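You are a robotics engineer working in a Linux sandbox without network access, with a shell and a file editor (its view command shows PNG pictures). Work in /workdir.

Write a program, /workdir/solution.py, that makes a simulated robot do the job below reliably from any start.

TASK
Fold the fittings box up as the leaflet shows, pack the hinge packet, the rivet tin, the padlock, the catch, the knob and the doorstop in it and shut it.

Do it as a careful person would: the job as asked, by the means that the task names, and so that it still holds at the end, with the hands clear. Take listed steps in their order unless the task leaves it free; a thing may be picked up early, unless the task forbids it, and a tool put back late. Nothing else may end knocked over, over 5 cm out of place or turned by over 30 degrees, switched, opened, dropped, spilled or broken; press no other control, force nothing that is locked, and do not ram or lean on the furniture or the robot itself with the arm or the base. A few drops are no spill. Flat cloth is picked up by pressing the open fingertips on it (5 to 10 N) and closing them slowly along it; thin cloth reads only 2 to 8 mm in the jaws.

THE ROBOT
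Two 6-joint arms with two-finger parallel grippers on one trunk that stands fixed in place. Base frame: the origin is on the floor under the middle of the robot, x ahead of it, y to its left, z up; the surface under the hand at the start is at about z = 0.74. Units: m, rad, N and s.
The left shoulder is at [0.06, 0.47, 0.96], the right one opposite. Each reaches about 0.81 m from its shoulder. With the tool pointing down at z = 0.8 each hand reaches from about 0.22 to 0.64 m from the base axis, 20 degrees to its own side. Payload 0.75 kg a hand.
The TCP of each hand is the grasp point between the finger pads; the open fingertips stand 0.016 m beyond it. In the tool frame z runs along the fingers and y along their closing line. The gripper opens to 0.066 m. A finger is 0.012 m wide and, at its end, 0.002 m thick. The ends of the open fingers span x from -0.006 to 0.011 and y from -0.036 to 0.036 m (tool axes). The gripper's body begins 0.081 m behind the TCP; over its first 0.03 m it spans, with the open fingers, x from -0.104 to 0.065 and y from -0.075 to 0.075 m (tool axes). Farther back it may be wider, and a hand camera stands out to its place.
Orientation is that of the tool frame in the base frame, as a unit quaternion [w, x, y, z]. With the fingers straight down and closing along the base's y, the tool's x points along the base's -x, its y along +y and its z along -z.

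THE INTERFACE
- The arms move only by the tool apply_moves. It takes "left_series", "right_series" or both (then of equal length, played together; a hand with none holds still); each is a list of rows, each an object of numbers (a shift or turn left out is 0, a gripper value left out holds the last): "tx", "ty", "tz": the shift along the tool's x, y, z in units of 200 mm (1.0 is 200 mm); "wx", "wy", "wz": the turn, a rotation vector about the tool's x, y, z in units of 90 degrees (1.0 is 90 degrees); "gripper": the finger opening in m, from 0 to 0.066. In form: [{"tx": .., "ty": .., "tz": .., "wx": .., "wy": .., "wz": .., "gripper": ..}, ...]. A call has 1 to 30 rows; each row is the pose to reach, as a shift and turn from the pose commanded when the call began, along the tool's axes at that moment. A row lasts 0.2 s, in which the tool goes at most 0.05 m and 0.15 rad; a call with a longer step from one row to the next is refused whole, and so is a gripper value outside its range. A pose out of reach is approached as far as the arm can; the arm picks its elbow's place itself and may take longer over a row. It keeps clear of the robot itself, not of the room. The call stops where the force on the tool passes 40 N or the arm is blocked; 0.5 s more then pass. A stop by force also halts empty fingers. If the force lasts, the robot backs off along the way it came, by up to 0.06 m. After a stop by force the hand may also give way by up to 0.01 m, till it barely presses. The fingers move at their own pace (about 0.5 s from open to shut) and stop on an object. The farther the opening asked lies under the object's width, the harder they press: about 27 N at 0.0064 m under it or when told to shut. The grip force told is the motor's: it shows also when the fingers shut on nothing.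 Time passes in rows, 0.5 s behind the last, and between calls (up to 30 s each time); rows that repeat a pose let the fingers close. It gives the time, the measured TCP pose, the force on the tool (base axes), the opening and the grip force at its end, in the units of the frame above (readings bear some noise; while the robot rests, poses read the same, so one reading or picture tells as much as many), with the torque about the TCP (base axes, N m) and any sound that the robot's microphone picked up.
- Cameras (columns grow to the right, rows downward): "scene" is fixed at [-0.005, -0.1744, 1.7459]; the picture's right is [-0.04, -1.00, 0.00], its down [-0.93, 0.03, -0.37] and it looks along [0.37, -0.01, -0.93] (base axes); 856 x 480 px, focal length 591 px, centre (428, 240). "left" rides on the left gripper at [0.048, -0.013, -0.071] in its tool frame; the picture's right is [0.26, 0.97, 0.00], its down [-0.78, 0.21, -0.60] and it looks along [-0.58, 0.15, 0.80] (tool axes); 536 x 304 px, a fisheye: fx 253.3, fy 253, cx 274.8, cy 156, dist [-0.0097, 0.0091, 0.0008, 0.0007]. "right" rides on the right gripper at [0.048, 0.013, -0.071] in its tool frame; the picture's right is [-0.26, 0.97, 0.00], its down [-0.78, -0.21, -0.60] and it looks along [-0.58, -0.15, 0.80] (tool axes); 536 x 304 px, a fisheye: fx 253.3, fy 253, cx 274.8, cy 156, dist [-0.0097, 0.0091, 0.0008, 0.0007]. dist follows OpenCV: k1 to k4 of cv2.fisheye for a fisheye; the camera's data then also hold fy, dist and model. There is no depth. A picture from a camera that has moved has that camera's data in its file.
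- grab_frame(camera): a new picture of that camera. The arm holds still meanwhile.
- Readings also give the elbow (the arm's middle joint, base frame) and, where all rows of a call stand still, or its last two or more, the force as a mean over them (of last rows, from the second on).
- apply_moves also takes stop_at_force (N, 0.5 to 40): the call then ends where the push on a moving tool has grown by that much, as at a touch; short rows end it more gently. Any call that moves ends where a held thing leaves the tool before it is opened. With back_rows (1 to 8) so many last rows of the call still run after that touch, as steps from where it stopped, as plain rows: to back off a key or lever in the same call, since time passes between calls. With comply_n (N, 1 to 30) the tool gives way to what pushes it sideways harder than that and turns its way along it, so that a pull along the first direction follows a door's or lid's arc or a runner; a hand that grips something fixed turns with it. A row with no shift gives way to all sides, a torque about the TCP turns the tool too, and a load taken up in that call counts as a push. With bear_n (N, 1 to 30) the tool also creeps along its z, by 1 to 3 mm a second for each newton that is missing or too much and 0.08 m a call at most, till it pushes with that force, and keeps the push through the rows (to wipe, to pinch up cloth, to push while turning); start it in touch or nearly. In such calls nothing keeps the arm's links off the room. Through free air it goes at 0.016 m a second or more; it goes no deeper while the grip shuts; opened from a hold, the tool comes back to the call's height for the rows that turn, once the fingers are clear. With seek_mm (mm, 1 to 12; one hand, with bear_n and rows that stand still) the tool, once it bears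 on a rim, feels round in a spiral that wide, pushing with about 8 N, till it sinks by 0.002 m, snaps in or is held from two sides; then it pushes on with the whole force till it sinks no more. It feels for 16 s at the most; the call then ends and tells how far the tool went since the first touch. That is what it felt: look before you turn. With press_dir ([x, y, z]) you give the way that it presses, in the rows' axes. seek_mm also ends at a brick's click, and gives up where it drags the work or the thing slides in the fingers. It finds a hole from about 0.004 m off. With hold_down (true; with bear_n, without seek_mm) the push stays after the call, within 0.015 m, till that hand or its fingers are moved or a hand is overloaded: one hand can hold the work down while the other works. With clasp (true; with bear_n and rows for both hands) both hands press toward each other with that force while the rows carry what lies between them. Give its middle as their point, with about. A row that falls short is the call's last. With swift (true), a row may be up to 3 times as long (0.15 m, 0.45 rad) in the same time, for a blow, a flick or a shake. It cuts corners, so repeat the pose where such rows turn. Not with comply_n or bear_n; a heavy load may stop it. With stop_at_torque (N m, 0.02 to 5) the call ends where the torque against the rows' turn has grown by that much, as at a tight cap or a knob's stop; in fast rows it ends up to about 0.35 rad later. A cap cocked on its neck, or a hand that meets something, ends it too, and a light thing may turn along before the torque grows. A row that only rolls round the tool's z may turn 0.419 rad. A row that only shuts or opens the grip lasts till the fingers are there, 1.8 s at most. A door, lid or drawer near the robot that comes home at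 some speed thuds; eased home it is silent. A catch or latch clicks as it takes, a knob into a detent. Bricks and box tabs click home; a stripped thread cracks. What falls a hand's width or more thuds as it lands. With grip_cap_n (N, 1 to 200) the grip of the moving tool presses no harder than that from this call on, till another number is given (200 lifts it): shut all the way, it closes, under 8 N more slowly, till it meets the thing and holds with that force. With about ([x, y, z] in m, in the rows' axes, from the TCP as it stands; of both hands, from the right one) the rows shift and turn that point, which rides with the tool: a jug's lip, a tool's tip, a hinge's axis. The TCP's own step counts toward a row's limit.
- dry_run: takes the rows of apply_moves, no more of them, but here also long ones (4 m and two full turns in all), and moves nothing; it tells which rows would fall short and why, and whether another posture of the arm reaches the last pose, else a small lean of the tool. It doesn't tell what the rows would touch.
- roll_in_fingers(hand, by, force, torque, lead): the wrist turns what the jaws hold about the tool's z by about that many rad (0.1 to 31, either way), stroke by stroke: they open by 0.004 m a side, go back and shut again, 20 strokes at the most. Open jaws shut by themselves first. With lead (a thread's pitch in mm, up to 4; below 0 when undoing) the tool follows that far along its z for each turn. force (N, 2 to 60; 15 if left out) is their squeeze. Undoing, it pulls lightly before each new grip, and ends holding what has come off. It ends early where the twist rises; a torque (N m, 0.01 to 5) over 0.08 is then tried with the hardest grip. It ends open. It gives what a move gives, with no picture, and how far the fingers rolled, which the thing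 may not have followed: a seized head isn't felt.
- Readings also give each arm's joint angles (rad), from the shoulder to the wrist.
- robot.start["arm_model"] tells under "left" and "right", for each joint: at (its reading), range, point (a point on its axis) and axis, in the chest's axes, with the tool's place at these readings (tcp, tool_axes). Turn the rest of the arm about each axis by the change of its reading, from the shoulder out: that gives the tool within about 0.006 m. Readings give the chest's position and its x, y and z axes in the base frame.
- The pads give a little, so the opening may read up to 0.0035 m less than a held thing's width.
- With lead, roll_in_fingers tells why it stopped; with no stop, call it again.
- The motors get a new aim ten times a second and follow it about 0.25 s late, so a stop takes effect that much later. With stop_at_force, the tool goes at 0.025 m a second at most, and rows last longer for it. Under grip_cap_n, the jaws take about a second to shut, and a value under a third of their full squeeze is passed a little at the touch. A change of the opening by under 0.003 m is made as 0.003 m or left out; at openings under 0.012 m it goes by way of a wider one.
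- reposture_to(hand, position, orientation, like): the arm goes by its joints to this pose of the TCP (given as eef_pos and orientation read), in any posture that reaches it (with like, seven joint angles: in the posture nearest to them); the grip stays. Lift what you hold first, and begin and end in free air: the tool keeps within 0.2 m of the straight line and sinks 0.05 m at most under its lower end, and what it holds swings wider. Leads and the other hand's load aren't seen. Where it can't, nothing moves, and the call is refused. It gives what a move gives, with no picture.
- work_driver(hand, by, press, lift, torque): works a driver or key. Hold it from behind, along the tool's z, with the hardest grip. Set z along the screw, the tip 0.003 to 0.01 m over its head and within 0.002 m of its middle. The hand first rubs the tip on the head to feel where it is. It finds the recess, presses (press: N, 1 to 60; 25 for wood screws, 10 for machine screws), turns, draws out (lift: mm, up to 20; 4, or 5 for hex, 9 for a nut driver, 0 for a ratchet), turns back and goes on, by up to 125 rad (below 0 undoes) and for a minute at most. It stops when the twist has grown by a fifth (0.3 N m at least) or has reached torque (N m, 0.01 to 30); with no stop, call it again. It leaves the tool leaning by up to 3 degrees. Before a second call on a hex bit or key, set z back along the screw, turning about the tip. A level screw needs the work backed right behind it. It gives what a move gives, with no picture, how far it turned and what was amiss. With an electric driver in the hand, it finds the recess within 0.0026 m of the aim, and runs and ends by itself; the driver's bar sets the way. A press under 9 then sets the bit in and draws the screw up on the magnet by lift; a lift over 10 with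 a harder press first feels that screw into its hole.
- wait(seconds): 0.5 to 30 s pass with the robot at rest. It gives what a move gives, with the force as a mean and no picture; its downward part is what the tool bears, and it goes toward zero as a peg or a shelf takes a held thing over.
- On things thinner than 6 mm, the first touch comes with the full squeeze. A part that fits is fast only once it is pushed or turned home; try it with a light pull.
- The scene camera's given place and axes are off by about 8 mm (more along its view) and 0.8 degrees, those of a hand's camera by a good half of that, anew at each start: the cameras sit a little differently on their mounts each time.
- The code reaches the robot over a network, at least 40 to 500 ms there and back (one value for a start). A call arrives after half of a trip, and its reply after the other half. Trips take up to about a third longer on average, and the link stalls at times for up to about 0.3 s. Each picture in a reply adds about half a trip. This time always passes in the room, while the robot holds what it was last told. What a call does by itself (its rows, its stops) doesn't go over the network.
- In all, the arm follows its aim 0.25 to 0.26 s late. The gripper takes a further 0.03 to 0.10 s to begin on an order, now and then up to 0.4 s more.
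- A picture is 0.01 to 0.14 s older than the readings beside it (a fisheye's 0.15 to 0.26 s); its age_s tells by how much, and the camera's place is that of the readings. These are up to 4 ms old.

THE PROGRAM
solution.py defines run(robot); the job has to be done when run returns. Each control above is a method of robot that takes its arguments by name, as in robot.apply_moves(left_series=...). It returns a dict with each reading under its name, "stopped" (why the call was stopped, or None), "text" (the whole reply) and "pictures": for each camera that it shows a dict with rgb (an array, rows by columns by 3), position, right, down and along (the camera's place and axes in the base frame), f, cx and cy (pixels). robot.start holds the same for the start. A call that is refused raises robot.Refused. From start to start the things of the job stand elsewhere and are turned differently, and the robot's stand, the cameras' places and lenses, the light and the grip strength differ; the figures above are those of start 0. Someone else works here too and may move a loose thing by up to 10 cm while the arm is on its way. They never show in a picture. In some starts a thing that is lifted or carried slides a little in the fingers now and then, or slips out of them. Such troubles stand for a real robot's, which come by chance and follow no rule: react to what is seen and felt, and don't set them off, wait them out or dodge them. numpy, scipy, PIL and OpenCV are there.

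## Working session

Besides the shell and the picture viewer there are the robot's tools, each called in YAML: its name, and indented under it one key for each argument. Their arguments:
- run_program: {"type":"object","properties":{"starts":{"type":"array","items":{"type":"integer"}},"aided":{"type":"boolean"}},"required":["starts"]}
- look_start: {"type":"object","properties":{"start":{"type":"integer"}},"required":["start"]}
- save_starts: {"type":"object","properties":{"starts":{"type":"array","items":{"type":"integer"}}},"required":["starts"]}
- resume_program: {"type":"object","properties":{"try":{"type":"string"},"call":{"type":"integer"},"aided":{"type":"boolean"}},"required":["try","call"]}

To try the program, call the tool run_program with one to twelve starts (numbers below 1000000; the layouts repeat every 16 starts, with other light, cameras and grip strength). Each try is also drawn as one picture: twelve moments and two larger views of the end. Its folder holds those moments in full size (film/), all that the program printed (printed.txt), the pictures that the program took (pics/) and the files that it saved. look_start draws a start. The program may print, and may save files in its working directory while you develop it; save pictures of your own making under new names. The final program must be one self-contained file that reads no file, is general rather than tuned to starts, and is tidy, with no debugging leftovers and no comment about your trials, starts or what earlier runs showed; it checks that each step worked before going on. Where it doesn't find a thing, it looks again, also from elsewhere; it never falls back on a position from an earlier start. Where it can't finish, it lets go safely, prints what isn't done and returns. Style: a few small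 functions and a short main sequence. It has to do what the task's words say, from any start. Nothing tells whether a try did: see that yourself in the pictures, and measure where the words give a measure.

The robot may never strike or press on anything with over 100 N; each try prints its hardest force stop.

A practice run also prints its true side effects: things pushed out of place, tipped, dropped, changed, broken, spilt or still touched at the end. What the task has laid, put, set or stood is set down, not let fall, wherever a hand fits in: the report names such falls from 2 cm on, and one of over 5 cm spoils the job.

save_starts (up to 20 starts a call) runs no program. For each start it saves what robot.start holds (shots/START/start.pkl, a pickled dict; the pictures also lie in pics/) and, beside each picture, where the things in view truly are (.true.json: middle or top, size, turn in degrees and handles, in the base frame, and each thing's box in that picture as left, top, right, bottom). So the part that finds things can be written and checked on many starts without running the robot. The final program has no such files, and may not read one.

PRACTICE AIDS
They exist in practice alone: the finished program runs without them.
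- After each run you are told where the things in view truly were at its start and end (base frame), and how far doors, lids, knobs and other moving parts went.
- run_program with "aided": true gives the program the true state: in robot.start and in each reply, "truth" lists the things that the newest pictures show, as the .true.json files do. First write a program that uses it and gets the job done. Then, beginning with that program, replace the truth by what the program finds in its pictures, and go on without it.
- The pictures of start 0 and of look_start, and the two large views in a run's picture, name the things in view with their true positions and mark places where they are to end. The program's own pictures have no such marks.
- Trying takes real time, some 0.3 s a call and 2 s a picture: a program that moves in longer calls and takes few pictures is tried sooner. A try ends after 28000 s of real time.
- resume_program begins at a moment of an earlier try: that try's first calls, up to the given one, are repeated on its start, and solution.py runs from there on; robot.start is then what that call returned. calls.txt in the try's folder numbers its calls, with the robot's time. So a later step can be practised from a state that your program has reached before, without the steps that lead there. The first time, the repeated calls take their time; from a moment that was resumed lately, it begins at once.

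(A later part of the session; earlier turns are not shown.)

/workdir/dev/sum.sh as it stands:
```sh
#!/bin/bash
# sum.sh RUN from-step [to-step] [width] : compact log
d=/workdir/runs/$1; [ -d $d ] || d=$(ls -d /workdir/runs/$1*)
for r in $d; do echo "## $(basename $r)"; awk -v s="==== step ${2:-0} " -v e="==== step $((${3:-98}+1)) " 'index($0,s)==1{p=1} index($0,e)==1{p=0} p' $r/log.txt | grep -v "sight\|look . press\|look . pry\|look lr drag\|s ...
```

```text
truly, at the end (base frame, m): fittings box middle [0.357, 0.014, 0.741], turned 167.0 degrees; hinge packet middle [0.56, -0.323, 0.75], turned -179.0 degrees; fittings box inside top [0.356, 0.012, 0.743], turned 167.0 degrees; rivet tin middle [0.449, -0.362, 0.75], turned 37.0 degrees; padlock middle [0.686, -0.288, 0.748], turned 63.0 degrees; catch middle [0.357, 0.341, 0.748], turned -44.0 degrees; knob middle [0.542, 0.375, 0.752], turned 35.0 degrees; doorstop middle [0.474, 0.354, 0.751], turned -63.0 degrees; fittings box wall top middle [0.373, 0.083, 0.793], turned to 84.9 degrees (shut 90.0, open 0.0); fittings box front wall middle [0.374, 0.086, 0.767], turned to 89.5 degrees (shut 90.0, open 0.0); fittings box inner wall middle [0.372, 0.079, 0.768], turned to 94.2 degrees (shut 90.0, open 0.0); fittings box left lid wing middle [0.413, -0.193, 0.772], turned to 54.6 degrees (shut 90.0, open 0.0); fittings box lid flap middle [0.294, -0.248, 0.741], turned to 13.2 degrees (shut 90.0, open 0.0); fittings box lid middle [0.314, -0.163, 0.757], turned to -51.0 degrees (shut 90.0, open 0.0); fittings box right side middle [0.262, 0.037, 0.767], turned to 88.9 degrees (shut 90.0, open 0.0); fittings box left side middle [0.451, -0.009, 0.767], turned to 88.9 degrees (shut 90.0, open 0.0)
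truly, parts that move: fittings box right front ear turns from 90 (shut) to 0 (open) degrees: -0 at the start, -13.4 to 137.5 on the way, 89.6 at the end; fittings box right side turns from 90 (shut) to 0 (open) degrees: 0 at the start, 0 to 141.1 on the way, 88.9 at the end; fittings box front wall turns from 90 (shut) to 0 (open) degrees: -0 at the start, -0.1 to 90.6 on the way, 89.5 at the end; fittings box wall top turns from 90 (shut) to 0 (open) degrees: -0 at the start, -1.6 to 96.7 on the way, 84.9 at the end; fittings box right lid wing turns from 90 (shut) to 0 (open) degrees: 0 at the start, -0.3 to 165.1 on the way, 90.6 at the end; fittings box inner wall turns from 90 (shut) to 0 (open) degrees: -0 at the start, -1.4 to 109.5 on the way, 94.2 at the end; fittings box lid turns from 90 (shut) to 0 (open) degrees: 0 at the start, -59.3 to 11.4 on the way, -51 at the end; fittings box right back ear turns from 90 (shut) to 0 (open) degrees: 0 at the start, -13.4 to 147 on the way, 86.5 at the end
Trouble: stopped in row 6 (right hand): the force on the tool passed its limit at 50 N (the readings are from after the stop); the commanded pose is now the measured one
Trouble: stopped in row 6 (right hand): the force on the tool passed its limit at 41 N (the readings are from after the stop); the commanded pose is now the measured one
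Trouble: the far wing does not stay in
Trouble: the far wing does not stay in
Trouble: stopped in row 4 (right hand): the force on the tool passed its limit at 45 N (the readings are from after the stop); the commanded pose is now the measured one
stopped in step 9

start 53: the program ran to its end; ended at 1018 s after 472 calls; force stops 4, the hardest at 49 N; side effects: order box roll is still touched; picture: runs/085_start53/film.png
truly, at the start (base frame, m): fittings box middle [0.464, -0.002, 0.741], turned -176.0 degrees; hinge packet middle [0.381, -0.353, 0.75], turned -104.0 degrees; fittings box inside top [0.465, -0.004, 0.743], turned -176.0 degrees; rivet tin middle [0.305, -0.367, 0.75], turned -108.0 degrees; padlock middle [0.607, -0.329, 0.748], turned 4.0 degrees; catch middle [0.686, 0.251, 0.748], turned 113.0 degrees; knob middle [0.532, 0.275, 0.752], turned -39.0 degrees; doorstop middle [0.324, 0.209, 0.751], turned 148.0 degrees; fittings box wall top middle [0.456, 0.126, 0.741], turned to -0.0 degrees (shut 90.0, open 0.0); fittings box inner wall middle [0.454, 0.154, 0.741], turned to -0.0 degrees (shut 90.0, open 0.0); fittings box right front ear middle [0.336, 0.089, 0.741], turned to -0.0 degrees (shut 90.0, open 0.0); fittings box front wall middle [0.458, 0.097, 0.741], turned to -0.0 degrees (shut 90.0, open 0.0); fittings box right lid wing middle [0.367, -0.207, 0.741], turned to 0.0 degrees (shut 90.0, open 0.0); fittings box right side middle [0.343, -0.011, 0.741], turned to 0.0 degrees (shut 90.0, open 0.0); fittings box right back ear middle [0.35, -0.11, 0.741], turned to 0.0 degrees (shut 90.0, open 0.0); fittings box lid middle [0.478, -0.196, 0.741], turned to 0.0 degrees (shut 90.0, open 0.0)
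truly, at the end (base frame, m): fittings box middle [0.383, 0.02, 0.742], turned -178.0 degrees; hinge packet middle [0.453, -0.389, 0.75], turned -89.0 degrees; fittings box inside top [0.383, 0.019, 0.743], turned -178.0 degrees; rivet tin middle [0.305, -0.367, 0.75], turned -108.0 degrees; padlock middle [0.561, -0.387, 0.748], turned 1.0 degrees; catch middle [0.686, 0.251, 0.748], turned 113.0 degrees; knob middle [0.5, 0.333, 0.752], turned -40.0 degrees; doorstop middle [0.294, 0.321, 0.751], turned 148.0 degrees; fittings box wall top middle [0.381, 0.091, 0.793], turned to 89.2 degrees (shut 90.0, open 0.0); fittings box lid flap middle [0.392, -0.263, 0.746], turned to 12.3 degrees (shut 90.0, open 0.0); fittings box front wall middle [0.381, 0.095, 0.767], turned to 89.4 degrees (shut 90.0, open 0.0); fittings box inner wall middle [0.381, 0.088, 0.768], turned to 90.0 degrees (shut 90.0, open 0.0); fittings box right front ear middle [0.314, 0.089, 0.767], turned to 89.6 degrees (shut 90.0, open 0.0); fittings box lid middle [0.389, -0.174, 0.742], turned to -0.0 degrees (shut 90.0, open 0.0); fittings box left side middle [0.48, 0.023, 0.767], turned to 89.2 degrees (shut 90.0, open 0.0); fittings box right side middle [0.286, 0.017, 0.767], turned to 89.2 degrees (shut 90.0, open 0.0)
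truly, parts that move: fittings box wall top turns from 90 (shut) to 0 (open) degrees: -0 at the start, -1.4 to 93.1 on the way, 89.2 at the end; fittings box inner wall turns from 90 (shut) to 0 (open) degrees: -0 at the start, -1 to 109.6 on the way, 90 at the end; fittings box right front ear turns from 90 (shut) to 0 (open) degrees: -0 at the start, -28.4 to 139.6 on the way, 89.6 at the end; fittings box front wall turns from 90 (shut) to 0 (open) degrees: -0 at the start, -0.1 to 91.3 on the way, 89.4 at the end; fittings box right lid wing turns from 90 (shut) to 0 (open) degrees: 0 at the start, 0 to 0.3 on the way, 0.3 at the end; fittings box right side turns from 90 (shut) to 0 (open) degrees: 0 at the start, 0 to 147 on the way, 89.2 at the end; fittings box right back ear turns from 90 (shut) to 0 (open) degrees: 0 at the start, -28.4 to 144.5 on the way, 85.3 at the end; fittings box lid turns from 90 (shut) to 0 (open) degrees: 0 at the start, -0.1 to 0.1 on the way, -0 at the end
Trouble: stopped in row 3 (right hand): the held thing left the tool; the commanded pose is now the measured one
Trouble: stopped in row 4 (right hand): the force on the tool passed its limit at 40 N (the readings are from after the stop); the commanded pose is now the measured one
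Trouble: stopped in row 6 (right hand): the force on the tool passed its limit at 48 N (the readings are from after the stop); the commanded pose is now the measured one
Trouble: stopped in row 6 (right hand): the force on the tool passed its limit at 49 N (the readings are from after the stop); the commanded pose is now the measured one
Trouble: stopped in row 6 (right hand): the force on the tool passed its limit at 44 N (the readings are from after the stop); the commanded pose is now the measured one
stopped in step 8

start 55: the program ran to its end; ended at 1222 s after 686 calls; force stops 4, the hardest at 56 N; side effects: order box roll is still touched; order box lid is still touched; picture: runs/085_start55/film.png
truly, at the start (base frame, m): fittings box middle [0.444, -0.03, 0.741], turned -170.0 degrees; hinge packet middle [0.317, -0.533, 0.75], turned 30.0 degrees; fittings box inside top [0.444, -0.032, 0.743], turned -170.0 degrees; rivet tin middle [0.405, -0.42, 0.75], turned 115.0 degrees; padlock middle [0.559, -0.48, 0.748], turned 150.0 degrees; catch middle [0.297, 0.136, 0.748], turned 71.0 degrees; knob middle [0.309, 0.202, 0.752], turned 157.0 degrees; doorstop middle [0.381, 0.213, 0.751], turned -133.0 degrees; fittings box right front ear middle [0.306, 0.047, 0.741], turned to -0.0 degrees (shut 90.0, open 0.0); fittings box right side middle [0.323, -0.051, 0.741], turned to 0.0 degrees (shut 90.0, open 0.0); fittings box front wall middle [0.426, 0.068, 0.741], turned to -0.0 degrees (shut 90.0, open 0.0); fittings box wall top middle [0.421, 0.097, 0.741], turned to -0.0 degrees (shut 90.0, open 0.0); fittings box inner wall middle [0.416, 0.125, 0.741], turned to -0.0 degrees (shut 90.0, open 0.0); fittings box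 lid flap middle [0.493, -0.31, 0.741], turned to 0.0 degrees (shut 90.0, open 0.0); fittings box right back ear middle [0.341, -0.149, 0.741], turned to 0.0 degrees (shut 90.0, open 0.0); fittings box back wall middle [0.461, -0.128, 0.741], turned to -0.0 degrees (shut 90.0, open 0.0)
truly, at the end (base frame, m): fittings box middle [0.372, 0.016, 0.742], turned -174.0 degrees; hinge packet middle [0.317, -0.533, 0.75], turned 30.0 degrees; fittings box inside top [0.372, 0.015, 0.743], turned -174.0 degrees; rivet tin middle [0.405, -0.42, 0.75], turned 115.0 degrees; padlock middle [0.559, -0.48, 0.748], turned 150.0 degrees; catch middle [0.305, 0.396, 0.748], turned 91.0 degrees; knob middle [0.286, 0.315, 0.752], turned 157.0 degrees; doorstop middle [0.516, 0.323, 0.751], turned -133.0 degrees; fittings box wall top middle [0.364, 0.087, 0.792], turned to 90.6 degrees (shut 90.0, open 0.0); fittings box front wall middle [0.364, 0.09, 0.767], turned to 89.9 degrees (shut 90.0, open 0.0); fittings box inner wall middle [0.365, 0.083, 0.767], turned to 88.6 degrees (shut 90.0, open 0.0); fittings box right lid wing middle [0.294, -0.19, 0.763], turned to 70.6 degrees (shut 90.0, open 0.0); fittings box lid flap middle [0.401, -0.266, 0.742], turned to 4.1 degrees (shut 90.0, open 0.0); fittings box lid middle [0.391, -0.176, 0.745], turned to -11.4 degrees (shut 90.0, open 0.0); fittings box left side middle [0.468, 0.026, 0.767], turned to 89.3 degrees (shut 90.0, open 0.0); fittings box right side middle [0.275, 0.006, 0.767], turned to 89.4 degrees (shut 90.0, open 0.0)
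truly, parts that move: fittings box right front ear turns from 90 (shut) to 0 (open) degrees: -0 at the start, -27.9 to 137.6 on the way, 89.6 at the end; fittings box right side turns from 90 (shut) to 0 (open) degrees: 0 at the start, 0 to 146.6 on the way, 89.4 at the end; fittings box front wall turns from 90 (shut) to 0 (open) degrees: -0 at the start, -0.1 to 90.5 on the way, 89.9 at the end; fittings box wall top turns from 90 (shut) to 0 (open) degrees: -0 at the start, -0.3 to 92.3 on the way, 90.6 at the end; fittings box inner wall turns from 90 (shut) to 0 (open) degrees: -0 at the start, -0 to 109.4 on the way, 88.6 at the end; fittings box lid flap turns from 90 (shut) to 0 (open) degrees: 0 at the start, -19.3 to 45.3 on the way, 4.1 at the end; fittings box right back ear turns from 90 (shut) to 0 (open) degrees: 0 at the start, -27.9 to 144.3 on the way, 84.9 at the end; fittings box back wall turns from 90 (shut) to 0 (open) degrees: -0 at the start, -1 to 38.2 on the way, 8.4 at the end
Trouble: stopped in row 4 (right hand): the force on the tool passed its limit at 40 N (the readings are from after the stop); the commanded pose is now the measured one
Trouble: stopped in row 7 (right hand): the force on the tool passed its limit at 50 N (the readings are from after the stop); the commanded pose is now the measured one
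Trouble: the near wing does not stay in
Trouble: stopped in row 4 (right hand): the force on the tool passed its limit at 46 N (the readings are from after the stop); the commanded pose is now the measured one
Trouble: stopped in row 4 (right hand): the force on the tool passed its limit at 56 N (the readings are from after the stop); the commanded pose is now the measured one
stopped in step 9

start 58: the program ran to its end; ended at 1608 s after 894 calls; force stops 2, the hardest at 40 N; side effects: order box lid is still touched; order box does not stay where it was left; pack knob does not stay where it was left; pack padlock does not stay where it was left; pack doorstop does not stay where it was left; pack rivets does not stay where it was left; picture: runs/085_start58/film.png
truly, at the start (base frame, m): fittings box middle [0.48, 0.035, 0.741], turned 170.0 degrees; hinge packet middle [0.412, -0.39, 0.75], turned 131.0 degrees; fittings box inside top [0.48, 0.033, 0.743], turned 170.0 degrees; rivet tin middle [0.414, -0.305, 0.75], turned 167.0 degrees; padlock middle [0.507, -0.371, 0.748], turned -151.0 degrees; catch middle [0.482, 0.292, 0.748], turned -152.0 degrees; knob middle [0.271, 0.013, 0.752], turned 76.0 degrees; doorstop middle [0.276, 0.212, 0.751], turned 116.0 degrees; fittings box right side middle [0.36, 0.056, 0.741], turned to 0.0 degrees (shut 90.0, open 0.0); fittings box right front ear middle [0.377, 0.155, 0.741], turned to -0.0 degrees (shut 90.0, open 0.0); fittings box right lid wing middle [0.336, -0.14, 0.741], turned to 0.0 degrees (shut 90.0, open 0.0); fittings box lid middle [0.446, -0.156, 0.741], turned to 0.0 degrees (shut 90.0, open 0.0); fittings box lid flap middle [0.43, -0.245, 0.741], turned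 to 0.0 degrees (shut 90.0, open 0.0); fittings box right back ear middle [0.342, -0.042, 0.741], turned to 0.0 degrees (shut 90.0, open 0.0); fittings box back wall middle [0.462, -0.063, 0.741], turned to -0.0 degrees (shut 90.0, open 0.0); fittings box front wall middle [0.497, 0.133, 0.741], turned to -0.0 degrees (shut 90.0, open 0.0)
truly, at the end (base frame, m): fittings box middle [0.37, 0.039, 0.766], turned 159.0 degrees; hinge packet middle [0.316, 0.06, 0.778], turned 71.0 degrees; fittings box inside top [0.37, 0.038, 0.768], turned 159.0 degrees; rivet tin middle [0.42, 0.023, 0.777], turned -177.0 degrees; padlock middle [0.369, 0.047, 0.774], turned -110.0 degrees; fittings box lid flap middle [0.393, 0.098, 0.925], turned to 20.7 degrees (shut 90.0, open 0.0); fittings box lid middle [0.365, 0.026, 0.881], turned to 57.7 degrees (shut 90.0, open 0.0); fittings box wall top middle [0.401, 0.117, 0.791], turned to 84.5 degrees (shut 90.0, open 0.0); fittings box front wall middle [0.399, 0.112, 0.765], turned to 89.4 degrees (shut 90.0, open 0.0); fittings box inner wall middle [0.396, 0.106, 0.769], turned to 94.7 degrees (shut 90.0, open 0.0); fittings box left lid wing middle [0.457, 0.005, 0.867], turned to 87.0 degrees (shut 90.0, open 0.0); fittings box right lid wing middle [0.282, 0.072, 0.867], turned to 83.8 degrees (shut 90.0, open 0.0); fittings box back wall middle [0.345, -0.027, 0.817], turned to 68.5 degrees (shut 90.0, open 0.0); fittings box left back ear middle [0.423, -0.028, 0.81], turned to 121.2 degrees (shut 90.0, open 0.0); fittings box right back ear middle [0.287, 0.022, 0.81], turned to 117.1 degrees (shut 90.0, open 0.0); fittings box right side middle [0.283, 0.081, 0.791], turned to 88.8 degrees (shut 90.0, open 0.0)
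truly, parts that move: fittings box right side turns from 90 (shut) to 0 (open) degrees: 0 at the start, 0 to 147.3 on the way, 88.8 at the end; fittings box right front ear turns from 90 (shut) to 0 (open) degrees: -0 at the start, -29.6 to 135.3 on the way, 89.6 at the end; fittings box right lid wing turns from 90 (shut) to 0 (open) degrees: 0 at the start, -0.1 to 166.1 on the way, 83.8 at the end; fittings box lid turns from 90 (shut) to 0 (open) degrees: 0 at the start, -13.8 to 88.2 on the way, 57.7 at the end; fittings box lid flap turns from 90 (shut) to 0 (open) degrees: 0 at the start, -27.4 to 116.1 on the way, 20.7 at the end; fittings box right back ear turns from 90 (shut) to 0 (open) degrees: 0 at the start, -29.5 to 145.4 on the way, 117.1 at the end; fittings box back wall turns from 90 (shut) to 0 (open) degrees: -0 at the start, -1.2 to 90.5 on the way, 68.5 at the end; fittings box front wall turns from 90 (shut) to 0 (open) degrees: -0 at the start, -0.1 to 90.6 on the way, 89.4 at the end
Trouble: the far wing does not stay in
Trouble: stopped in row 4 (right hand): the held thing left the tool; the commanded pose is now the measured one
Trouble: the lid does not stay shut
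Trouble: stopped in row 4 (right hand): the force on the tool passed its limit at 40 N (the readings are from after the stop); the commanded pose is now the measured one
Trouble: stopped in row 4 (right hand): the force on the tool passed its limit at 40 N (the readings are from after the stop); the commanded pose is now the measured one
stopped in step 12

start 61: the program ran to its end; ended at 1094 s after 545 calls; force stops 3, the hardest at 46 N; side effects: order box roll is still touched; pack rivets is still touched; picture: runs/085_start61/film.png
truly, at the start (base frame, m): fittings box middle [0.465, 0.047, 0.741], turned 154.0 degrees; hinge packet middle [0.313, -0.274, 0.75], turned 65.0 degrees; fittings box inside top [0.464, 0.046, 0.743], turned 154.0 degrees; rivet tin middle [0.401, -0.31, 0.75], turned -42.0 degrees; padlock middle [0.566, -0.293, 0.748], turned 99.0 degrees; catch middle [0.581, 0.265, 0.748], turned 164.0 degrees; knob middle [0.407, 0.276, 0.752], turned -38.0 degrees; doorstop middle [0.377, 0.337, 0.751], turned -168.0 degrees; fittings box lid middle [0.38, -0.128, 0.741], turned to 0.0 degrees (shut 90.0, open 0.0); fittings box lid flap middle [0.341, -0.209, 0.741], turned to 0.0 degrees (shut 90.0, open 0.0); fittings box left lid wing middle [0.479, -0.179, 0.741], turned to 0.0 degrees (shut 90.0, open 0.0); fittings box right side middle [0.354, 0.1, 0.741], turned to 0.0 degrees (shut 90.0, open 0.0); fittings box back wall middle [0.421, -0.043, 0.741], turned to -0.0 degrees (shut 90.0, open 0.0); fittings box right lid wing middle [0.278, -0.082, 0.741], turned to 0.0 degrees (shut 90.0, open 0.0); fittings box right front ear middle [0.398, 0.19, 0.741], turned to -0.0 degrees (shut 90.0, open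 0.0); fittings box left back ear middle [0.531, -0.095, 0.741], turned to 0.0 degrees (shut 90.0, open 0.0)
truly, at the end (base frame, m): fittings box middle [0.378, 0.001, 0.742], turned -178.0 degrees; hinge packet middle [0.514, -0.37, 0.75], turned 45.0 degrees; fittings box inside top [0.378, -0.001, 0.743], turned -178.0 degrees; rivet tin middle [0.425, -0.347, 0.751], turned -42.0 degrees; padlock middle [0.566, -0.293, 0.748], turned 99.0 degrees; catch middle [0.581, 0.265, 0.748], turned 164.0 degrees; knob middle [0.471, 0.319, 0.752], turned -39.0 degrees; doorstop middle [0.377, 0.337, 0.751], turned -168.0 degrees; fittings box wall top middle [0.376, 0.071, 0.793], turned to 83.9 degrees (shut 90.0, open 0.0); fittings box inner wall middle [0.376, 0.068, 0.768], turned to 95.3 degrees (shut 90.0, open 0.0); fittings box front wall middle [0.376, 0.075, 0.767], turned to 89.8 degrees (shut 90.0, open 0.0); fittings box lid flap middle [0.386, -0.282, 0.748], turned to 18.2 degrees (shut 90.0, open 0.0); fittings box left front ear middle [0.443, 0.073, 0.768], turned to 89.9 degrees (shut 90.0, open 0.0); fittings box right front ear middle [0.308, 0.069, 0.768], turned to 89.9 degrees (shut 90.0, open 0.0); fittings box lid middle [0.384, -0.193, 0.741], turned to 0.0 degrees (shut 90.0, open 0.0); fittings box left side middle [0.475, 0.004, 0.767], turned to 88.9 degrees (shut 90.0, open 0.0)
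truly, parts that move: fittings box lid turns from 90 (shut) to 0 (open) degrees: 0 at the start, -0.1 to 0.2 on the way, 0 at the end; fittings box lid flap turns from 90 (shut) to 0 (open) degrees: 0 at the start, 0 to 41.6 on the way, 18.2 at the end; fittings box left lid wing turns from 90 (shut) to 0 (open) degrees: 0 at the start, 0 to 0.6 on the way, 0.5 at the end; fittings box right side turns from 90 (shut) to 0 (open) degrees: 0 at the start, 0 to 146.9 on the way, 88.9 at the end; fittings box back wall turns from 90 (shut) to 0 (open) degrees: -0 at the start, -0.9 to 2.4 on the way, -0.3 at the end; fittings box right lid wing turns from 90 (shut) to 0 (open) degrees: 0 at the start, 0 to 0.6 on the way, 0.5 at the end; fittings box right front ear turns from 90 (shut) to 0 (open) degrees: -0 at the start, -27.9 to 137.5 on the way, 89.9 at the end; fittings box left back ear turns from 90 (shut) to 0 (open) degrees: 0 at the start, -6.3 to 152.6 on the way, 90.1 at the end
Trouble: stopped in row 4 (right hand): the force on the tool passed its limit at 46 N (the readings are from after the stop); the commanded pose is now the measured one
Trouble: stopped in row 3 (right hand): the force on the tool passed its limit at 42 N (the readings are from after the stop); the commanded pose is now the measured one
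Trouble: stopped in row 6 (right hand): the force on the tool passed its limit at 40 N (the readings are from after the stop); the commanded pose is now the measured one
stopped in step 8

start 62: the program ran to its end; ended at 815 s after 461 calls; force stops 0; side effects: order box lid is still touched; order box flap is still touched; picture: runs/085_start62/film.png
truly, at the start (base frame, m): fittings box middle [0.394, 0.196, 0.741], turned 177.0 degrees; hinge packet middle [0.345, -0.236, 0.75], turned 68.0 degrees; fittings box inside top [0.394, 0.194, 0.743], turned 177.0 degrees; rivet tin middle [0.484, -0.199, 0.75], turned 120.0 degrees; padlock middle [0.597, -0.212, 0.748], turned 25.0 degrees; catch middle [0.484, 0.434, 0.748], turned 68.0 degrees; knob middle [0.593, 0.377, 0.752], turned 85.0 degrees; doorstop middle [0.396, 0.446, 0.751], turned -69.0 degrees; fittings box lid flap middle [0.377, -0.088, 0.741], turned to 0.0 degrees (shut 90.0, open 0.0); fittings box lid middle [0.383, 0.002, 0.741], turned to 0.0 degrees (shut 90.0, open 0.0); fittings box right lid wing middle [0.271, 0.005, 0.741], turned to 0.0 degrees (shut 90.0, open 0.0); fittings box wall top middle [0.402, 0.324, 0.741], turned to -0.0 degrees (shut 90.0, open 0.0); fittings box inner wall middle [0.404, 0.352, 0.741], turned to -0.0 degrees (shut 90.0, open 0.0); fittings box front wall middle [0.401, 0.295, 0.741], turned to -0.0 degrees (shut 90.0, open 0.0); fittings box left lid wing middle [0.494, -0.008, 0.741], turned to 0.0 degrees (shut 90.0, open 0.0); fittings box left front ear middle [0.522, 0.288, 0.741], turned to -0.0 degrees (shut 90.0, open 0.0)
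truly, at the end (base frame, m): fittings box middle [0.385, 0.006, 0.742], turned 180.0 degrees; hinge packet middle [0.665, -0.269, 0.75], turned 43.0 degrees; rivet tin middle [0.57, -0.285, 0.75], turned 121.0 degrees; padlock middle [0.597, -0.212, 0.748], turned 25.0 degrees; catch middle [0.484, 0.434, 0.748], turned 68.0 degrees; knob middle [0.593, 0.377, 0.752], turned 85.0 degrees; doorstop middle [0.396, 0.446, 0.751], turned -69.0 degrees; fittings box lid flap middle [0.383, -0.276, 0.752], turned to 29.2 degrees (shut 90.0, open 0.0); fittings box lid middle [0.384, -0.189, 0.741], turned to 0.1 degrees (shut 90.0, open 0.0); fittings box back wall middle [0.384, -0.094, 0.741], turned to -0.1 degrees (shut 90.0, open 0.0); fittings box left back ear middle [0.482, -0.094, 0.767], turned to -0.2 degrees (shut 90.0, open 0.0); fittings box right back ear middle [0.281, -0.092, 0.767], turned to -12.6 degrees (shut 90.0, open 0.0); fittings box left lid wing middle [0.495, -0.193, 0.742], turned to 0.5 degrees (shut 90.0, open 0.0); fittings box right lid wing middle [0.272, -0.191, 0.742], turned to 1.1 degrees (shut 90.0, open 0.0); fittings box left side middle [0.482, 0.005, 0.767], turned to 88.7 degrees (shut 90.0, open 0.0); fittings box right side middle [0.288, 0.006, 0.767], turned to 89.4 degrees (shut 90.0, open 0.0)
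truly, parts that move: fittings box lid flap turns from 90 (shut) to 0 (open) degrees: 0 at the start, 0 to 29.2 on the way, 29.2 at the end; fittings box lid turns from 90 (shut) to 0 (open) degrees: 0 at the start, -0.1 to 1.4 on the way, 0.1 at the end; fittings box right lid wing turns from 90 (shut) to 0 (open) degrees: 0 at the start, 0 to 1.2 on the way, 1.1 at the end; fittings box wall top turns from 90 (shut) to 0 (open) degrees: -0 at the start, -0 to 97 on the way, 80.8 at the end; fittings box inner wall turns from 90 (shut) to 0 (open) degrees: -0 at the start, -1.3 to 109.6 on the way, 98.2 at the end; fittings box front wall turns from 90 (shut) to 0 (open) degrees: -0 at the start, -0.1 to 89.9 on the way, 89.5 at the end; fittings box left lid wing turns from 90 (shut) to 0 (open) degrees: 0 at the start, 0 to 0.5 on the way, 0.5 at the end; fittings box left front ear turns from 90 (shut) to 0 (open) degrees: -0 at the start, -12.2 to 135.4 on the way, 89.6 at the end
Trouble: a call was refused: 0 is not a number from 0.5 to 30
Trouble: a call was refused: 0 is not a number from 0.5 to 30
Trouble: a call was refused: 0 is not a number from 0.5 to 30
stopped in step 6

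start 63: the program ran to its end; ended at 690 s after 361 calls; force stops 1, the hardest at 40 N; side effects: order box is still touched; picture: runs/085_start63/film.png
truly, at the start (base frame, m): fittings box middle [0.391, 0.016, 0.741], turned 178.0 degrees; hinge packet middle [0.687, -0.311, 0.75], turned -86.0 degrees; fittings box inside top [0.391, 0.014, 0.743], turned 178.0 degrees; rivet tin middle [0.525, -0.289, 0.75], turned -31.0 degrees; padlock middle [0.457, -0.334, 0.748], turned 78.0 degrees; catch middle [0.437, 0.267, 0.748], turned 96.0 degrees; knob middle [0.385, 0.297, 0.752], turned -76.0 degrees; doorstop middle [0.666, 0.284, 0.751], turned -121.0 degrees; fittings box front wall middle [0.395, 0.115, 0.741], turned to -0.0 degrees (shut 90.0, open 0.0); fittings box wall top middle [0.396, 0.144, 0.741], turned to -0.0 degrees (shut 90.0, open 0.0); fittings box right front ear middle [0.273, 0.12, 0.741], turned to -0.0 degrees (shut 90.0, open 0.0); fittings box inner wall middle [0.397, 0.172, 0.741], turned to -0.0 degrees (shut 90.0, open 0.0); fittings box right lid wing middle [0.272, -0.177, 0.741], turned to 0.0 degrees (shut 90.0, open 0.0); fittings box right side middle [0.269, 0.02, 0.741], turned to 0.0 degrees (shut 90.0, open 0.0); fittings box lid middle [0.383, -0.179, 0.741], turned to 0.0 degrees (shut 90.0, open 0.0); fittings box back wall middle [0.387, -0.084, 0.741], turned to -0.0 degrees (shut 90.0, open 0.0)
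truly, at the end (base frame, m): fittings box middle [0.4, 0.034, 0.741], turned 179.0 degrees; hinge packet middle [0.687, -0.311, 0.75], turned -86.0 degrees; fittings box inside top [0.4, 0.032, 0.743], turned 179.0 degrees; rivet tin middle [0.525, -0.289, 0.75], turned -31.0 degrees; padlock middle [0.553, -0.364, 0.748], turned 89.0 degrees; catch middle [0.488, 0.333, 0.748], turned 89.0 degrees; knob middle [0.332, 0.319, 0.752], turned -75.0 degrees; doorstop middle [0.666, 0.284, 0.751], turned -121.0 degrees; fittings box back wall middle [0.398, -0.066, 0.742], turned to 0.3 degrees (shut 90.0, open 0.0); fittings box inner wall middle [0.401, 0.128, 0.806], turned to 54.9 degrees (shut 90.0, open 0.0); fittings box wall top middle [0.402, 0.143, 0.783], turned to 26.7 degrees (shut 90.0, open 0.0); fittings box front wall middle [0.401, 0.125, 0.761], turned to 48.5 degrees (shut 90.0, open 0.0); fittings box right back ear middle [0.295, -0.063, 0.766], turned to -7.3 degrees (shut 90.0, open 0.0); fittings box left back ear middle [0.499, -0.067, 0.766], turned to -0.5 degrees (shut 90.0, open 0.0); fittings box left front ear middle [0.474, 0.109, 0.772], turned to 78.8 degrees (shut 90.0, open 0.0); fittings box right side middle [0.301, 0.036, 0.767], turned to 83.6 degrees (shut 90.0, open 0.0)
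truly, parts that move: fittings box front wall turns from 90 (shut) to 0 (open) degrees: -0 at the start, -0.1 to 90.4 on the way, 48.5 at the end; fittings box wall top turns from 90 (shut) to 0 (open) degrees: -0 at the start, -0.2 to 93.4 on the way, 26.7 at the end; fittings box right front ear turns from 90 (shut) to 0 (open) degrees: -0 at the start, -21.1 to 140 on the way, 84.1 at the end; fittings box inner wall turns from 90 (shut) to 0 (open) degrees: -0 at the start, -0 to 108.7 on the way, 54.9 at the end; fittings box right lid wing turns from 90 (shut) to 0 (open) degrees: 0 at the start, 0 to 0.2 on the way, 0.2 at the end; fittings box right side turns from 90 (shut) to 0 (open) degrees: 0 at the start, 0 to 143.8 on the way, 83.6 at the end; fittings box lid turns from 90 (shut) to 0 (open) degrees: 0 at the start, -0.2 to 0.1 on the way, -0 at the end; fittings box back wall turns from 90 (shut) to 0 (open) degrees: -0 at the start, -0.1 to 0.4 on the way, 0.3 at the end
Trouble: a pose was out of reach
Trouble: stopped in row 9 (left hand): the force on the tool passed its limit at 40 N (the readings are from after the stop); the commanded pose is now the measured one
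Trouble: the tabs do not click
stopped in step 5
```

```bash
cd /workdir; dev/sum.sh 085_start58 8 | cut -c1-190
```

```text
## 085_start58
==== step 8 call 482 t834 cpu44 22:53 the back wall
487 t841 look lr take_flap 0.47 [384 7 1] [ 1.4 1. -0.3] B=-0/-0 P=35/36
488 t843 state scooped [383 6 1] P=36 l[ 3 63 58]e[-1 0 0]w40F[ 0 0 17] r[ 4 -284 16]e[ 0 0 -1]w36F[-6 -3 6]
491 t848 state pinched [383 6 1] L=13 P=33 l[ 3 64 58]e[-1 1 0]w40F[ 2 1 18] r[ 7 -258 101]e[ 2 -2 3]w2F[6 0 0]
494 t857 state bent [383 6 1] L=8 l[ 2 64 58]e[-1 1 -1]w40F[ 1 1 17] r[ 9 -55 216]e[ 3 -2 1]w2F[ -8 -16 -4]
499 t862 look lr swing_flap 0.43 [384 6 1] [ 1. -0.1 -0.4] B=40/-0 P=12/14
==== step 9 call 499 t862 cpu46 22:53 the wings
503 t868 look lr reach_wing 0.43 [383 6 1] [ 0.5 -0.4 -0.2] B=39/-0 nw=1/0
506 t873 state pinched [383 6 1] P=14 l[ 2 64 58]e[-1 1 -1]w40F[ 0 0 16] r[-117 -162 127]e[1 1 4]w2F[4 2 0]
509 t882 state bent [384 7 1] L=-14 P=-24 nw=124 l[ 2 63 58]e[-1 1 -1]w40F[ 0 2 18] r[ -79 -150 136]e[-3 -2 1]w2F[ -8 -12 7]
515 t888 look lr leave_wing 0.38 [382 7 1] [-1.9 -0.1 -0.1] B=38/-0 P=2/-4 nw=70/70
519 t895 look lr reach_wing 0.37 [382 5 2] [-5.5 -5.4 -2.1] B=40/-0 P=6/-4 nw=60/70
522 t901 state squeezed [389 10 5] P=3 nw=137 l[ 2 61 58]e[1 2 0]w40F[ 2 2 12] r[ -90 -157 127]e[-3 3 2]w14F[-7 -5 -1]
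524 t905 state bent [390 9 5] P=3 nw=166 l[ 2 62 58]e[1 2 0]w40F[-2 2 11] r[ -88 -157 128]e[-1 5 4]w5F[0 0 4]
529 t909 look lr leave_wing 0.40 [390 8 5] [-0.3 -0.8 -0.2] B=41/-0 nw=94/92
535 t917 look lr reach_wing 0.46 [391 11 5] [ 0.9 1.8 -0.2] B=41/-0 fw=1/0
538 t922 state pinched [390 9 5] P=3 l[ 2 62 58]e[1 2 0]w40F[ 0 2 11] r[ 121 -162 125]e[ 2 -1 2]w2F[ 1 0 -1]
541 t932 state bent [391 9 6] P=-27 fw=128 l[ 1 62 58]e[1 1 0]w40F[-1 1 12] r[ 72 -146 136]e[0 1 1]w2F[13 8 -4]
547 t938 look lr leave_wing 0.41 [391 10 6] [ 0.9 0.8 -0.2] B=39/-0 P=5/-4 fw=74/70
552 t946 look lr reach_wing 0.35 [392 8 4] [3.9 0.7 0.5] B=39/-0 P=9/-2 fw=74/70
554 t951 state squeezed [380 4 -1] nw=92 l[ 2 64 58]e[-2 -1 0]w40F[ 3 -1 10] r[ 100 -150 127]e[ 2 -2 1]w12F[16 6 -2]
556 t954 state bent [379 3 -2] nw=92 l[ 2 65 58]e[-2 -1 0]w40F[ 2 -2 10] r[ 104 -151 126]e[ 3 -4 1]w0F[13 5 -2]
561 t959 look lr leave_wing 0.42 [376 4 -4] [-1. 1.2 -0.5] B=39/-0 P=5/-1 fw=72/73
567 t967 look lr reach_wing 0.37 [376 5 -3] [-0.7 1.6 -0.9] B=42/-0 fw=73/73
569 t972 state squeezed [364 -1 -10] P=-4 fw=110 l[ 4 68 58]e[-5 -5 0]w40F[ 0 -1 11] r[ 95 -137 126]e[-6 5 0]w14F[14 6 -3]
571 t976 state bent [365 0 -10] L=-8 P=-4 fw=148 l[ 3 68 58]e[-5 -4 0]w40F[ 0 1 12] r[ 94 -143 122]e[-6 2 -2]w3F[10 3 1]
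576 t980 look lr leave_wing 0.46 [364 1 -12] [ 0.8 1.2 -0.8] B=39/-0 L=0/-8 fw=83/83
582 t988 look lr reach_wing 0.39 [364 1 -11] [ 0.4 1.2 -0.2] B=41/-0 P=4/-3 fw=83/83
585 t994 state squeezed [355 -3 -17] fw=127 l[ 3 73 58]e[-5 -5 0]w40F[ 2 -1 10] r[ 91 -141 127]e[-4 3 1]w12F[10 4 -5]
587 t998 state bent [355 -2 -17] L=-5 fw=172 l[ 3 72 58]e[-5 -5 -1]w40F[-2 2 11] r[ 90 -144 125]e[-4 4 1]w3F[10 4 -1]
592 t1002 look lr leave_wing 0.37 [357 -2 -16] [2.5 0.2 1. ] B=45/-0 P=7/0 fw=83/97
596 t1005 look lr reach_wing 0.36 [357 -1 -17] [2.2 0.7 0.1] B=45/-0 P=12/0 fw=91/97
598 t1010 state squeezed [355 -2 -17] nw=92 l[ 3 71 58]e[-5 -6 0]w40F[-1 1 11] r[ 74 -157 129]e[0 1 3]w12F[10 5 -3]
600 t1014 state bent [355 -2 -17] nw=92 l[ 3 71 58]e[-5 -5 0]w40F[-2 0 12] r[ 72 -159 128]e[0 2 4]w0F[ 7 6 -5]
605 t1018 look lr leave_wing 0.43 [356 0 -18] [ 1.1 1.8 -0.6] B=34/-0 P=11/-0 fw=94/94
605 t1018 FAILED the far wing does not stay in ['fold_wings:1844', 'fold_wing:1695'] l[ 3 71 58]e[-5 -5 0]w40F[-1 1 11] r[ 96 -208 161]e[2 2 7]w56F[ 9 5 -4]
612 t1033 look S review 0.52 [355 2 -16] [ 3. 1.6 -0.3] B=28/34 P=9/-0
621 t1058 look S inspect 0.43 [353 1 -16] [ 0.8 0.5 -0.3] fw=93/94
==== step 10 call 627 t1078 cpu62 22:58 the flap
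632 t1084 look lr take_flap 0.41 [352 2 -18] [ 1.2 1.2 -1.6] B=35/34 P=-2/-0
633 t1086 state scooped [351 1 -16] B=34 nw=92 l[ 3 66 57]e[ 0 2 -1]w40F[ 3 -1 20] r[ -1 -250 125]e[2 0 0]w36F[-5 -5 2]
636 t1090 state pinched [351 1 -17] B=34 P=11 nw=92 l[ 1 66 57]e[ 0 2 -1]w40F[ 2 -1 20] r[ 2 -246 119]e[0 0 0]w2F[-1 3 2]
639 t1100 state bent [349 0 -17] B=34 P=116 nw=92 l[ 2 67 57]e[-1 1 -1]w40F[ 2 1 20] r[ 3 -225 106]e[ 0 0 -2]w2F[-4 -7 2]
644 t1105 look lr swing_flap 0.43 [349 -1 -17] [-0.1 -0.8 -0.5] B=40/34 P=78/62
==== step 11 call 645 t1108 cpu64 22:59 packing
650 t1119 look S pack_all 0.49 [349 0 -17] [ 0.1 0.2 -0.1] P=71/62 nw=85/92
655 t1127 item hinge packet [ 408 -390 740 131] 0.88 [-4.5 0. 0. 0. ]
665 t1141 look S review 0.48 [348 1 -17] [-0.6 0.8 -0.3] P=70/62 nw=85/92
668 t1145 look S pack_all 0.48 [348 1 -17] [-0.8 1.1 -0.3] P=70/62 nw=85/92
671 t1152 item hinge packet [ 422 -392 740 139] 0.92 [-3. 0.5 0. -1. ]
689 t1184 item rivet tin [ 566 -322 740 0] 0.96 [ 0. -0.5 0. 0. ]
711 t1215 item padlock [ 518 -366 740 206] 0.85 [ 0. -0.8 0. -3. ]
728 t1247 item catch [448 340 740 45] 0.93 [ 1.5 -2. 0. -1. ]
750 t1280 item knob [292 318 740 0] 0.93 [1.5 0. 0. 0. ]
766 t1305 item doorstop [350 330 740 0] 0.99 [ 2.5 -0.5 0. 0. ]
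==== step 12 call 780 t1328 cpu73 23:02 shutting the lid
788 t1344 state raised [349 2 -17] B=40 L=6 P=62 nw=92 l[-1 67 57]e[-2 1 -1]w40F[-2 2 20] r[ 1 -73 166]e[ 0 -1 -2]w40F[-6 -9 2]
795 t1352 look l tip_lid 0.46 [351 2 -17] [ 0.6 -0.9 0.4] B=90/90 L=62/61 P=64/62
798 t1358 state touched [350 3 -17] B=90 L=61 P=72 nw=92 l[ 3 59 108]e[-1 -1 -1]w31F[-6 7 4] r[ -1 33 111]e[-1 0 1]w40F[ 6 8 -5]
801 t1362 state backed [350 3 -17] B=90 L=61 P=73 nw=92 l[ 3 58 108]e[-1 -1 -1]w31F[-4 5 4] r[ 1 -78 43]e[0 2 1]w66F[-6 -7 5]
803 t1364 state 118 [360 0 -18] B=84 L=68 P=77 nw=92 l[ 4 52 104]e[11 13 6]w31F[-5 18 10] r[ 0 -83 40]e[ 8 -3 -3]w66F[-2 -9 3]
805 t1367 state 78 [361 -3 -18] B=87 L=82 P=64 nw=90 l[ 4 68 68]e[13 20 1]w30F[ 5 11 6] r[ -1 -81 39]e[ 8 -4 -4]w66F[-4 -9 2]
807 t1369 state freed [358 -3 -17] B=90 L=80 P=66 nw=90 l[-7 71 62]e[-2 -1 -2]w66F[ 8 -11 -3] r[ -6 -78 39]e[ 2 -1 -3]w66F[-3 -5 2]
809 t1371 state down [359 -2 -17] B=90 L=88 P=10 nw=90 l[-7 72 46]e[-2 0 2]w66F[-2 3 16] r[ -6 -79 39]e[ 3 -1 -3]w66F[-2 -6 2]
812 t1379 state home [359 -2 -17] B=90 L=88 P=-5 nw=90 l[-7 73 45]e[-2 0 1]w66F[-3 3 20] r[ -6 -78 40]e[ 3 -1 -3]w66F[ 0 -3 2]
823 t1400 look S review 0.51 [354 3 -17] [-5.5 -0.7 -0.5] B=90/51 L=84/53 P=85/17 nw=85/90
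832 t1426 look S inspect 0.41 [360 4 -17] [-0.2 -8.5 3.1] B=77/65 L=12/58 P=66/17
832 t1426 FAILED the lid does not stay shut ['shut:1871'] r[-50 -99 94]e[ 0 -2 -2]w66F[ -5 -13 2]
838 t1452 look S review 0.52 [355 13 -20] [-5.5 -0. -0. ] L=67/54 P=60/17
847 t1476 look S inspect 0.52 [360 14 -20] [ 0. 0.5 -0. ] B=51/52 L=54/53 P=19/17 nw=83/90
858 t1512 state raised [360 13 -20] B=52 L=53 P=17 nw=90 l[ 2 65 58]e[ 1 1 -1]w39F[ 4 -4 19] r[ 4 -75 167]e[ 3 -1 0]w40F[-5 -7 3]
 force 860 right [-10. -21. 26.] tip
863 t1519 FAILED stopped in row 4 (right hand): FORCE 40 N ['shut:1866', 'tip_lid:1728', 'tip:1722', 'move:843', 'play:828'] l[ 0 115 102]e[0 0 0]w40F[ 2 -1 1] r[ 4 36 176]e[0 0 0]w40F[ 5 7 
871 t1536 look S review 0.56 [365 29 -21] [0.2 0.1 0.5] B=50/71 fbe=89/123 nbe=86/115
880 t1562 look S inspect 0.52 [367 29 -21] [1.9 0.1 0. ] B=49/51 L=55/52 P=18/21
889 t1600 state raised [365 29 -21] B=51 L=53 P=21 nw=84 l[ 0 67 57]e[-1 1 -1]w40F[ 0 1 23] r[ 3 -73 168]e[1 0 0]w40F[-5 -8 1]
894 t1607 FAILED stopped in row 4 (right hand): FORCE 40 N ['shut:1866', 'tip_lid:1728', 'tip:1722', 'move:843', 'play:828'] l[ -2 116 101]e[0 0 0]w40F[0 0 0] r[ 2 40 177]e[0 0 0]w40F[ 6 7 -
```

```bash
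cd /workdir; for s in 49 61 1004; do dev/sum.sh 085_start$s 6 | grep -v 'fold_ear\|lean0' | head -32 | cut -c1-190; done
```

```text
## 085_start49
==== step 6 call 330 t635 cpu32 22:48 getting under the lid
365 t691 state lean1 [382 18 0] nbe=-12 l[ 3 -167 6]e[0 0 0]w39F[ 14 -15 17] r[ 5 -287 5]e[0 0 0]w66F[ -1 -16 22]
367 t697 state pried [381 21 1] P=33 nbe=-12 l[ 0 -168 6]e[-1 3 0]w39F[-6 14 24] r[ 1 -273 29]e[ 0 12 1]w66F[ -2 -12 -6]
==== step 7 call 370 t699 cpu34 22:49 the back ears
383 t732 state bent [380 20 0] P=12 nbe=146 l[ 4 57 58]e[0 0 0]w40F[ 1 0 19] r[-67 -34 25]e[2 0 2]w11F[ -2 -10 3]
394 t757 state bent [380 20 0] P=12 fbe=154 l[ 4 57 58]e[0 0 0]w40F[ 2 0 19] r[ 83 -30 28]e[3 3 4]w11F[-11 -12 3]
==== step 8 call 398 t761 cpu36 22:50 the back wall
403 t768 look lr take_flap 0.51 [384 13 0] [ 4.2 -6.7 0. ] B=-0/-0 P=13/12
404 t771 FAILED stopped in row 6 (right hand): FORCE 49 N ['fold_back:1837', 'swing_flap:1619', 'take_flap:1608', 'move:843', 'play:828'] l[ 4 57 58]e[0 0 0]w40F[0 0 0] r[ 9 -314 13]e[0 0 0]
413 t788 look S review 0.48 [379 13 1] [ 3.6 -7.7 -0.3]
422 t812 look S inspect 0.50 [378 14 1] [ 3.2 -7.3 -0.1] B=1/0 L=-1/-0
422 t812 look S inspect 0.50 [378 14 1] [ 3.2 -7.3 -0.1] P=14/12
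422 t812 look S inspect 0.50 [378 14 1] [ 3.2 -7.3 -0.1] B=1/0 L=-1/-0
433 t846 look lr take_flap 0.48 [379 14 1] [ 3.5 -6.6 -0.2] B=1/-1 P=13/12
434 t849 FAILED stopped in row 6 (right hand): FORCE 50 N ['fold_back:1837', 'swing_flap:1619', 'take_flap:1608', 'move:843', 'play:828'] l[ 2 58 58]e[0 0 0]w40F[0 0 0] r[ 4 -314 13]e[0 0 0]
443 t866 look S review 0.49 [373 15 2] [ 3.9 -6.9 -0.4]
452 t892 look S inspect 0.50 [373 15 2] [ 3.8 -7.1 -0.3] B=0/-0 L=-1/-0
452 t892 look S inspect 0.50 [373 15 2] [ 3.8 -7.1 -0.3] P=13/12
452 t892 look S inspect 0.50 [373 15 2] [ 3.8 -7.1 -0.3] B=0/-0 L=-1/-0
462 t925 look lr take_flap 0.50 [373 16 2] [ 4.4 -6.3 -0.4] B=0/-1 P=13/12
463 t927 FAILED stopped in row 6 (right hand): FORCE 50 N ['fold_back:1837', 'swing_flap:1619', 'take_flap:1608', 'move:843', 'play:828'] l[ 4 59 58]e[0 0 0]w40F[1 0 0] r[ 5 -314 13]e[0 0 0]
## 085_start61
==== step 6 call 350 t698 cpu35 22:49 getting under the lid
388 t762 state lean1 [389 12 -1] nbe=-12 l[ -3 -157 9]e[-1 1 0]w39F[ 13 -15 10] r[ 10 -278 5]e[0 2 0]w66F[ -1 -15 18]
390 t768 state pried [387 14 0] nbe=-12 l[ -4 -156 8]e[-1 3 0]w39F[ 11 -11 11] r[ 1 -244 33]e[-6 32 5]w66F[ 0 -1 -8]
403 t783 state lean1 [384 20 0] nbe=-12 l[ -5 -157 9]e[-1 1 0]w39F[ 14 -15 9] r[ 6 -278 5]e[0 1 0]w66F[ -6 -19 19]
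405 t789 state pried [382 23 0] nbe=-12 l[ -3 -158 9]e[-1 3 0]w39F[ 10 -11 12] r[ 1 -242 35]e[-7 35 7]w66F[ 2 0 -8]
418 t804 state lean1 [379 31 0] nbe=-12 l[ -4 -159 9]e[-1 2 0]w40F[ 7 -6 11] r[ 9 -269 5]e[-2 9 0]w66F[ -3 -11 5]
420 t810 state pried [376 33 1] P=42 nbe=-12 l[ -4 -159 9]e[-1 4 0]w40F[ 6 -3 15] r[ 11 -259 32]e[ 3 15 4]w66F[ 2 -8 -5]
==== step 7 call 423 t812 cpu39 22:52 the back ears
460 t884 state bent [389 2 0] P=18 nbe=148 l[-7 70 58]e[-1 1 0]w40F[-1 3 16] r[-77 -24 26]e[3 1 2]w11F[-2 -8 3]
470 t909 state bent [389 2 0] P=18 fbe=153 l[-7 70 58]e[-1 1 0]w40F[ 0 2 15] r[ 74 -19 28]e[2 3 4]w12F[-10 -9 2]
==== step 8 call 474 t914 cpu43 22:54 the back wall
481 t924 look lr take_flap 0.47 [385 5 2] [-3.6 2.8 1.5] B=-1/-0 P=19/18
482 t927 FAILED stopped in row 4 (right hand): FORCE 46 N ['fold_back:1837', 'swing_flap:1619', 'take_flap:1608', 'move:843', 'play:828'] l[-7 70 59]e[0 0 0]w40F[-1 2 4] r[ 12 -296 31]e[0 0 
491 t944 item padlock [ 565 -298 740 92] 0.52 [-2.9 7.4 0. -7. ]
491 t944 look S review 0.58 [379 4 1] [-4.1 2.7 0.5]
500 t971 look S inspect 0.51 [379 6 2] [-4. 4.6 0.7] B=0/-0 L=-0/0
500 t971 look S inspect 0.51 [379 6 2] [-4. 4.6 0.7] P=18/18
500 t971 look S inspect 0.51 [379 6 2] [-4. 4.6 0.7] B=0/-0 L=-0/0
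513 t1008 look lr take_flap 0.48 [380 5 3] [-2.7 3.5 1.6] B=0/-1 P=19/18
514 t1010 FAILED stopped in row 3 (right hand): FORCE 42 N ['fold_back:1837', 'swing_flap:1619', 'take_flap:1608', 'move:843', 'play:828'] l[-5 69 59]e[0 0 0]w40F[-2 2 3] r[ 10 -298 28]e[0 0
523 t1028 item padlock [ 564 -299 740 94] 0.52 [-3.4 5.9 0. -5. ]
523 t1028 look S review 0.57 [373 4 2] [-4.8 2.7 0.3]
532 t1054 look S inspect 0.51 [373 6 2] [-4.5 4.6 0.5] B=0/0 L=-0/-0
532 t1054 look S inspect 0.51 [373 6 2] [-4.5 4.6 0.5] P=18/18
532 t1054 look S inspect 0.51 [373 6 2] [-4.5 4.6 0.5] B=0/0 L=-0/-0
544 t1091 look lr take_flap 0.48 [374 3 3] [-3.6 2.1 1.2] B=0/-0 P=19/18
545 t1094 FAILED stopped in row 6 (right hand): FORCE 40 N ['fold_back:1837', 'swing_flap:1619', 'take_flap:1608', 'move:843', 'play:828'] l[-4 70 58]e[0 0 0]w40F[-2 0 4] r[ 16 -297 25]e[0 0
## 085_start1004
==== step 6 call 295 t600 cpu31 22:47 getting under the lid
332 t663 state lean1 [384 16 1] nbe=-12 l[ -2 -160 7]e[0 2 0]w40F[ 5 -1 15] r[ 2 -274 5]e[0 2 0]w66F[ -8 -19 10]
334 t669 state pried [380 19 2] P=10 nbe=-12 l[ 0 -161 7]e[0 4 0]w40F[ 1 2 16] r[ -6 -240 35]e[-7 34 7]w66F[ 1 0 -7]
342 t677 FAILED a call was refused: 0 is not a number from 0.5 to 30 ['lift_flap:1832', 'fold:1451', 'bend:1429', 'wait:801', 'call:1941', 'call:792'] l[ -2 -161 7]e[0 5 0]w40F[ 1 -4 18] r[ 
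352 t699 item hinge packet [364 446 740 75] 0.31 [-83.5 844.5 0. -29. ]
352 t699 look S review 0.46 [371 37 3] [-1.6 0.2 0.2] nbe=-7/-12
361 t723 look S inspect 0.41 [370 37 3] [-2.7 0.1 0.1] P=14/14 nbe=-6/-12
==== step 7 call 384 t772 cpu41 22:50 the back ears
396 t803 state bent [388 9 0] P=13 nbe=146 l[-3 64 58]e[-1 1 -1]w40F[ 0 2 19] r[-75 -28 23]e[ 3 -1 0]w12F[-1 -8 2]
407 t830 state bent [388 9 0] P=13 fbe=154 l[-3 64 58]e[-1 1 -1]w40F[ 1 2 18] r[ 76 -25 28]e[2 1 4]w12F[-8 -7 2]
==== step 8 call 411 t834 cpu43 22:51 the back wall
416 t842 look lr take_flap 0.47 [386 7 0] [-2.2 -2. -0.1] B=0/-0 P=13/13
417 t846 FAILED stopped in row 6 (right hand): FORCE 40 N ['fold_back:1837', 'swing_flap:1619', 'take_flap:1608', 'move:843', 'play:828'] l[-3 64 58]e[0 0 0]w40F[0 1 2] r[ 4 -307 14]e[0 0 0]
426 t864 item hinge packet [364 446 740 75] 0.30 [-83.5 844.5 0. -29. ]
426 t864 look S review 0.47 [382 8 1] [-1.5 -1.2 -0.4]
435 t890 look S inspect 0.44 [380 9 1] [-3.1 -0.3 -0.1] B=1/0 L=-1/-0
435 t890 look S inspect 0.44 [380 9 1] [-3.1 -0.3 -0.1] P=14/13
435 t890 look S inspect 0.44 [380 9 1] [-3.1 -0.3 -0.1] B=1/0 L=-1/-0
446 t925 look lr take_flap 0.45 [382 10 1] [-1.3 -0.5 -0.1] B=2/-1 P=11/13
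447 t929 FAILED stopped in row 6 (right hand): FORCE 40 N ['fold_back:1837', 'swing_flap:1619', 'take_flap:1608', 'move:843', 'play:828'] l[-3 62 58]e[0 0 0]w40F[ 0 -2 0] r[ 4 -304 14]e[0 0 
456 t947 item hinge packet [367 448 740 79] 0.32 [-81. 846.5 0. -25. ]
456 t947 item padlock [ 570 -270 740 14] 0.55 [-3.8 1.7 0. 1. ]
456 t947 look S review 0.46 [376 9 1] [-1.3 -1.9 -0.9]
465 t974 look S inspect 0.44 [374 10 1] [-2.9 -1. -0.5] B=1/-0 L=-1/0
465 t974 look S inspect 0.44 [374 10 1] [-2.9 -1. -0.5] P=14/13
465 t974 look S inspect 0.44 [374 10 1] [-2.9 -1. -0.5] B=1/-0 L=-1/0
476 t1009 look lr take_flap 0.45 [375 10 2] [-1.8 -1.5 -0.4] B=1/-1 P=13/13
477 t1012 FAILED stopped in row 6 (right hand): FORCE 44 N ['fold_back:1837', 'swing_flap:1619', 'take_flap:1608', 'move:843', 'play:828'] l[-1 64 58]e[0 0 0]w40F[-1 -1 1] r[ -1 -308 14]e[0 
```

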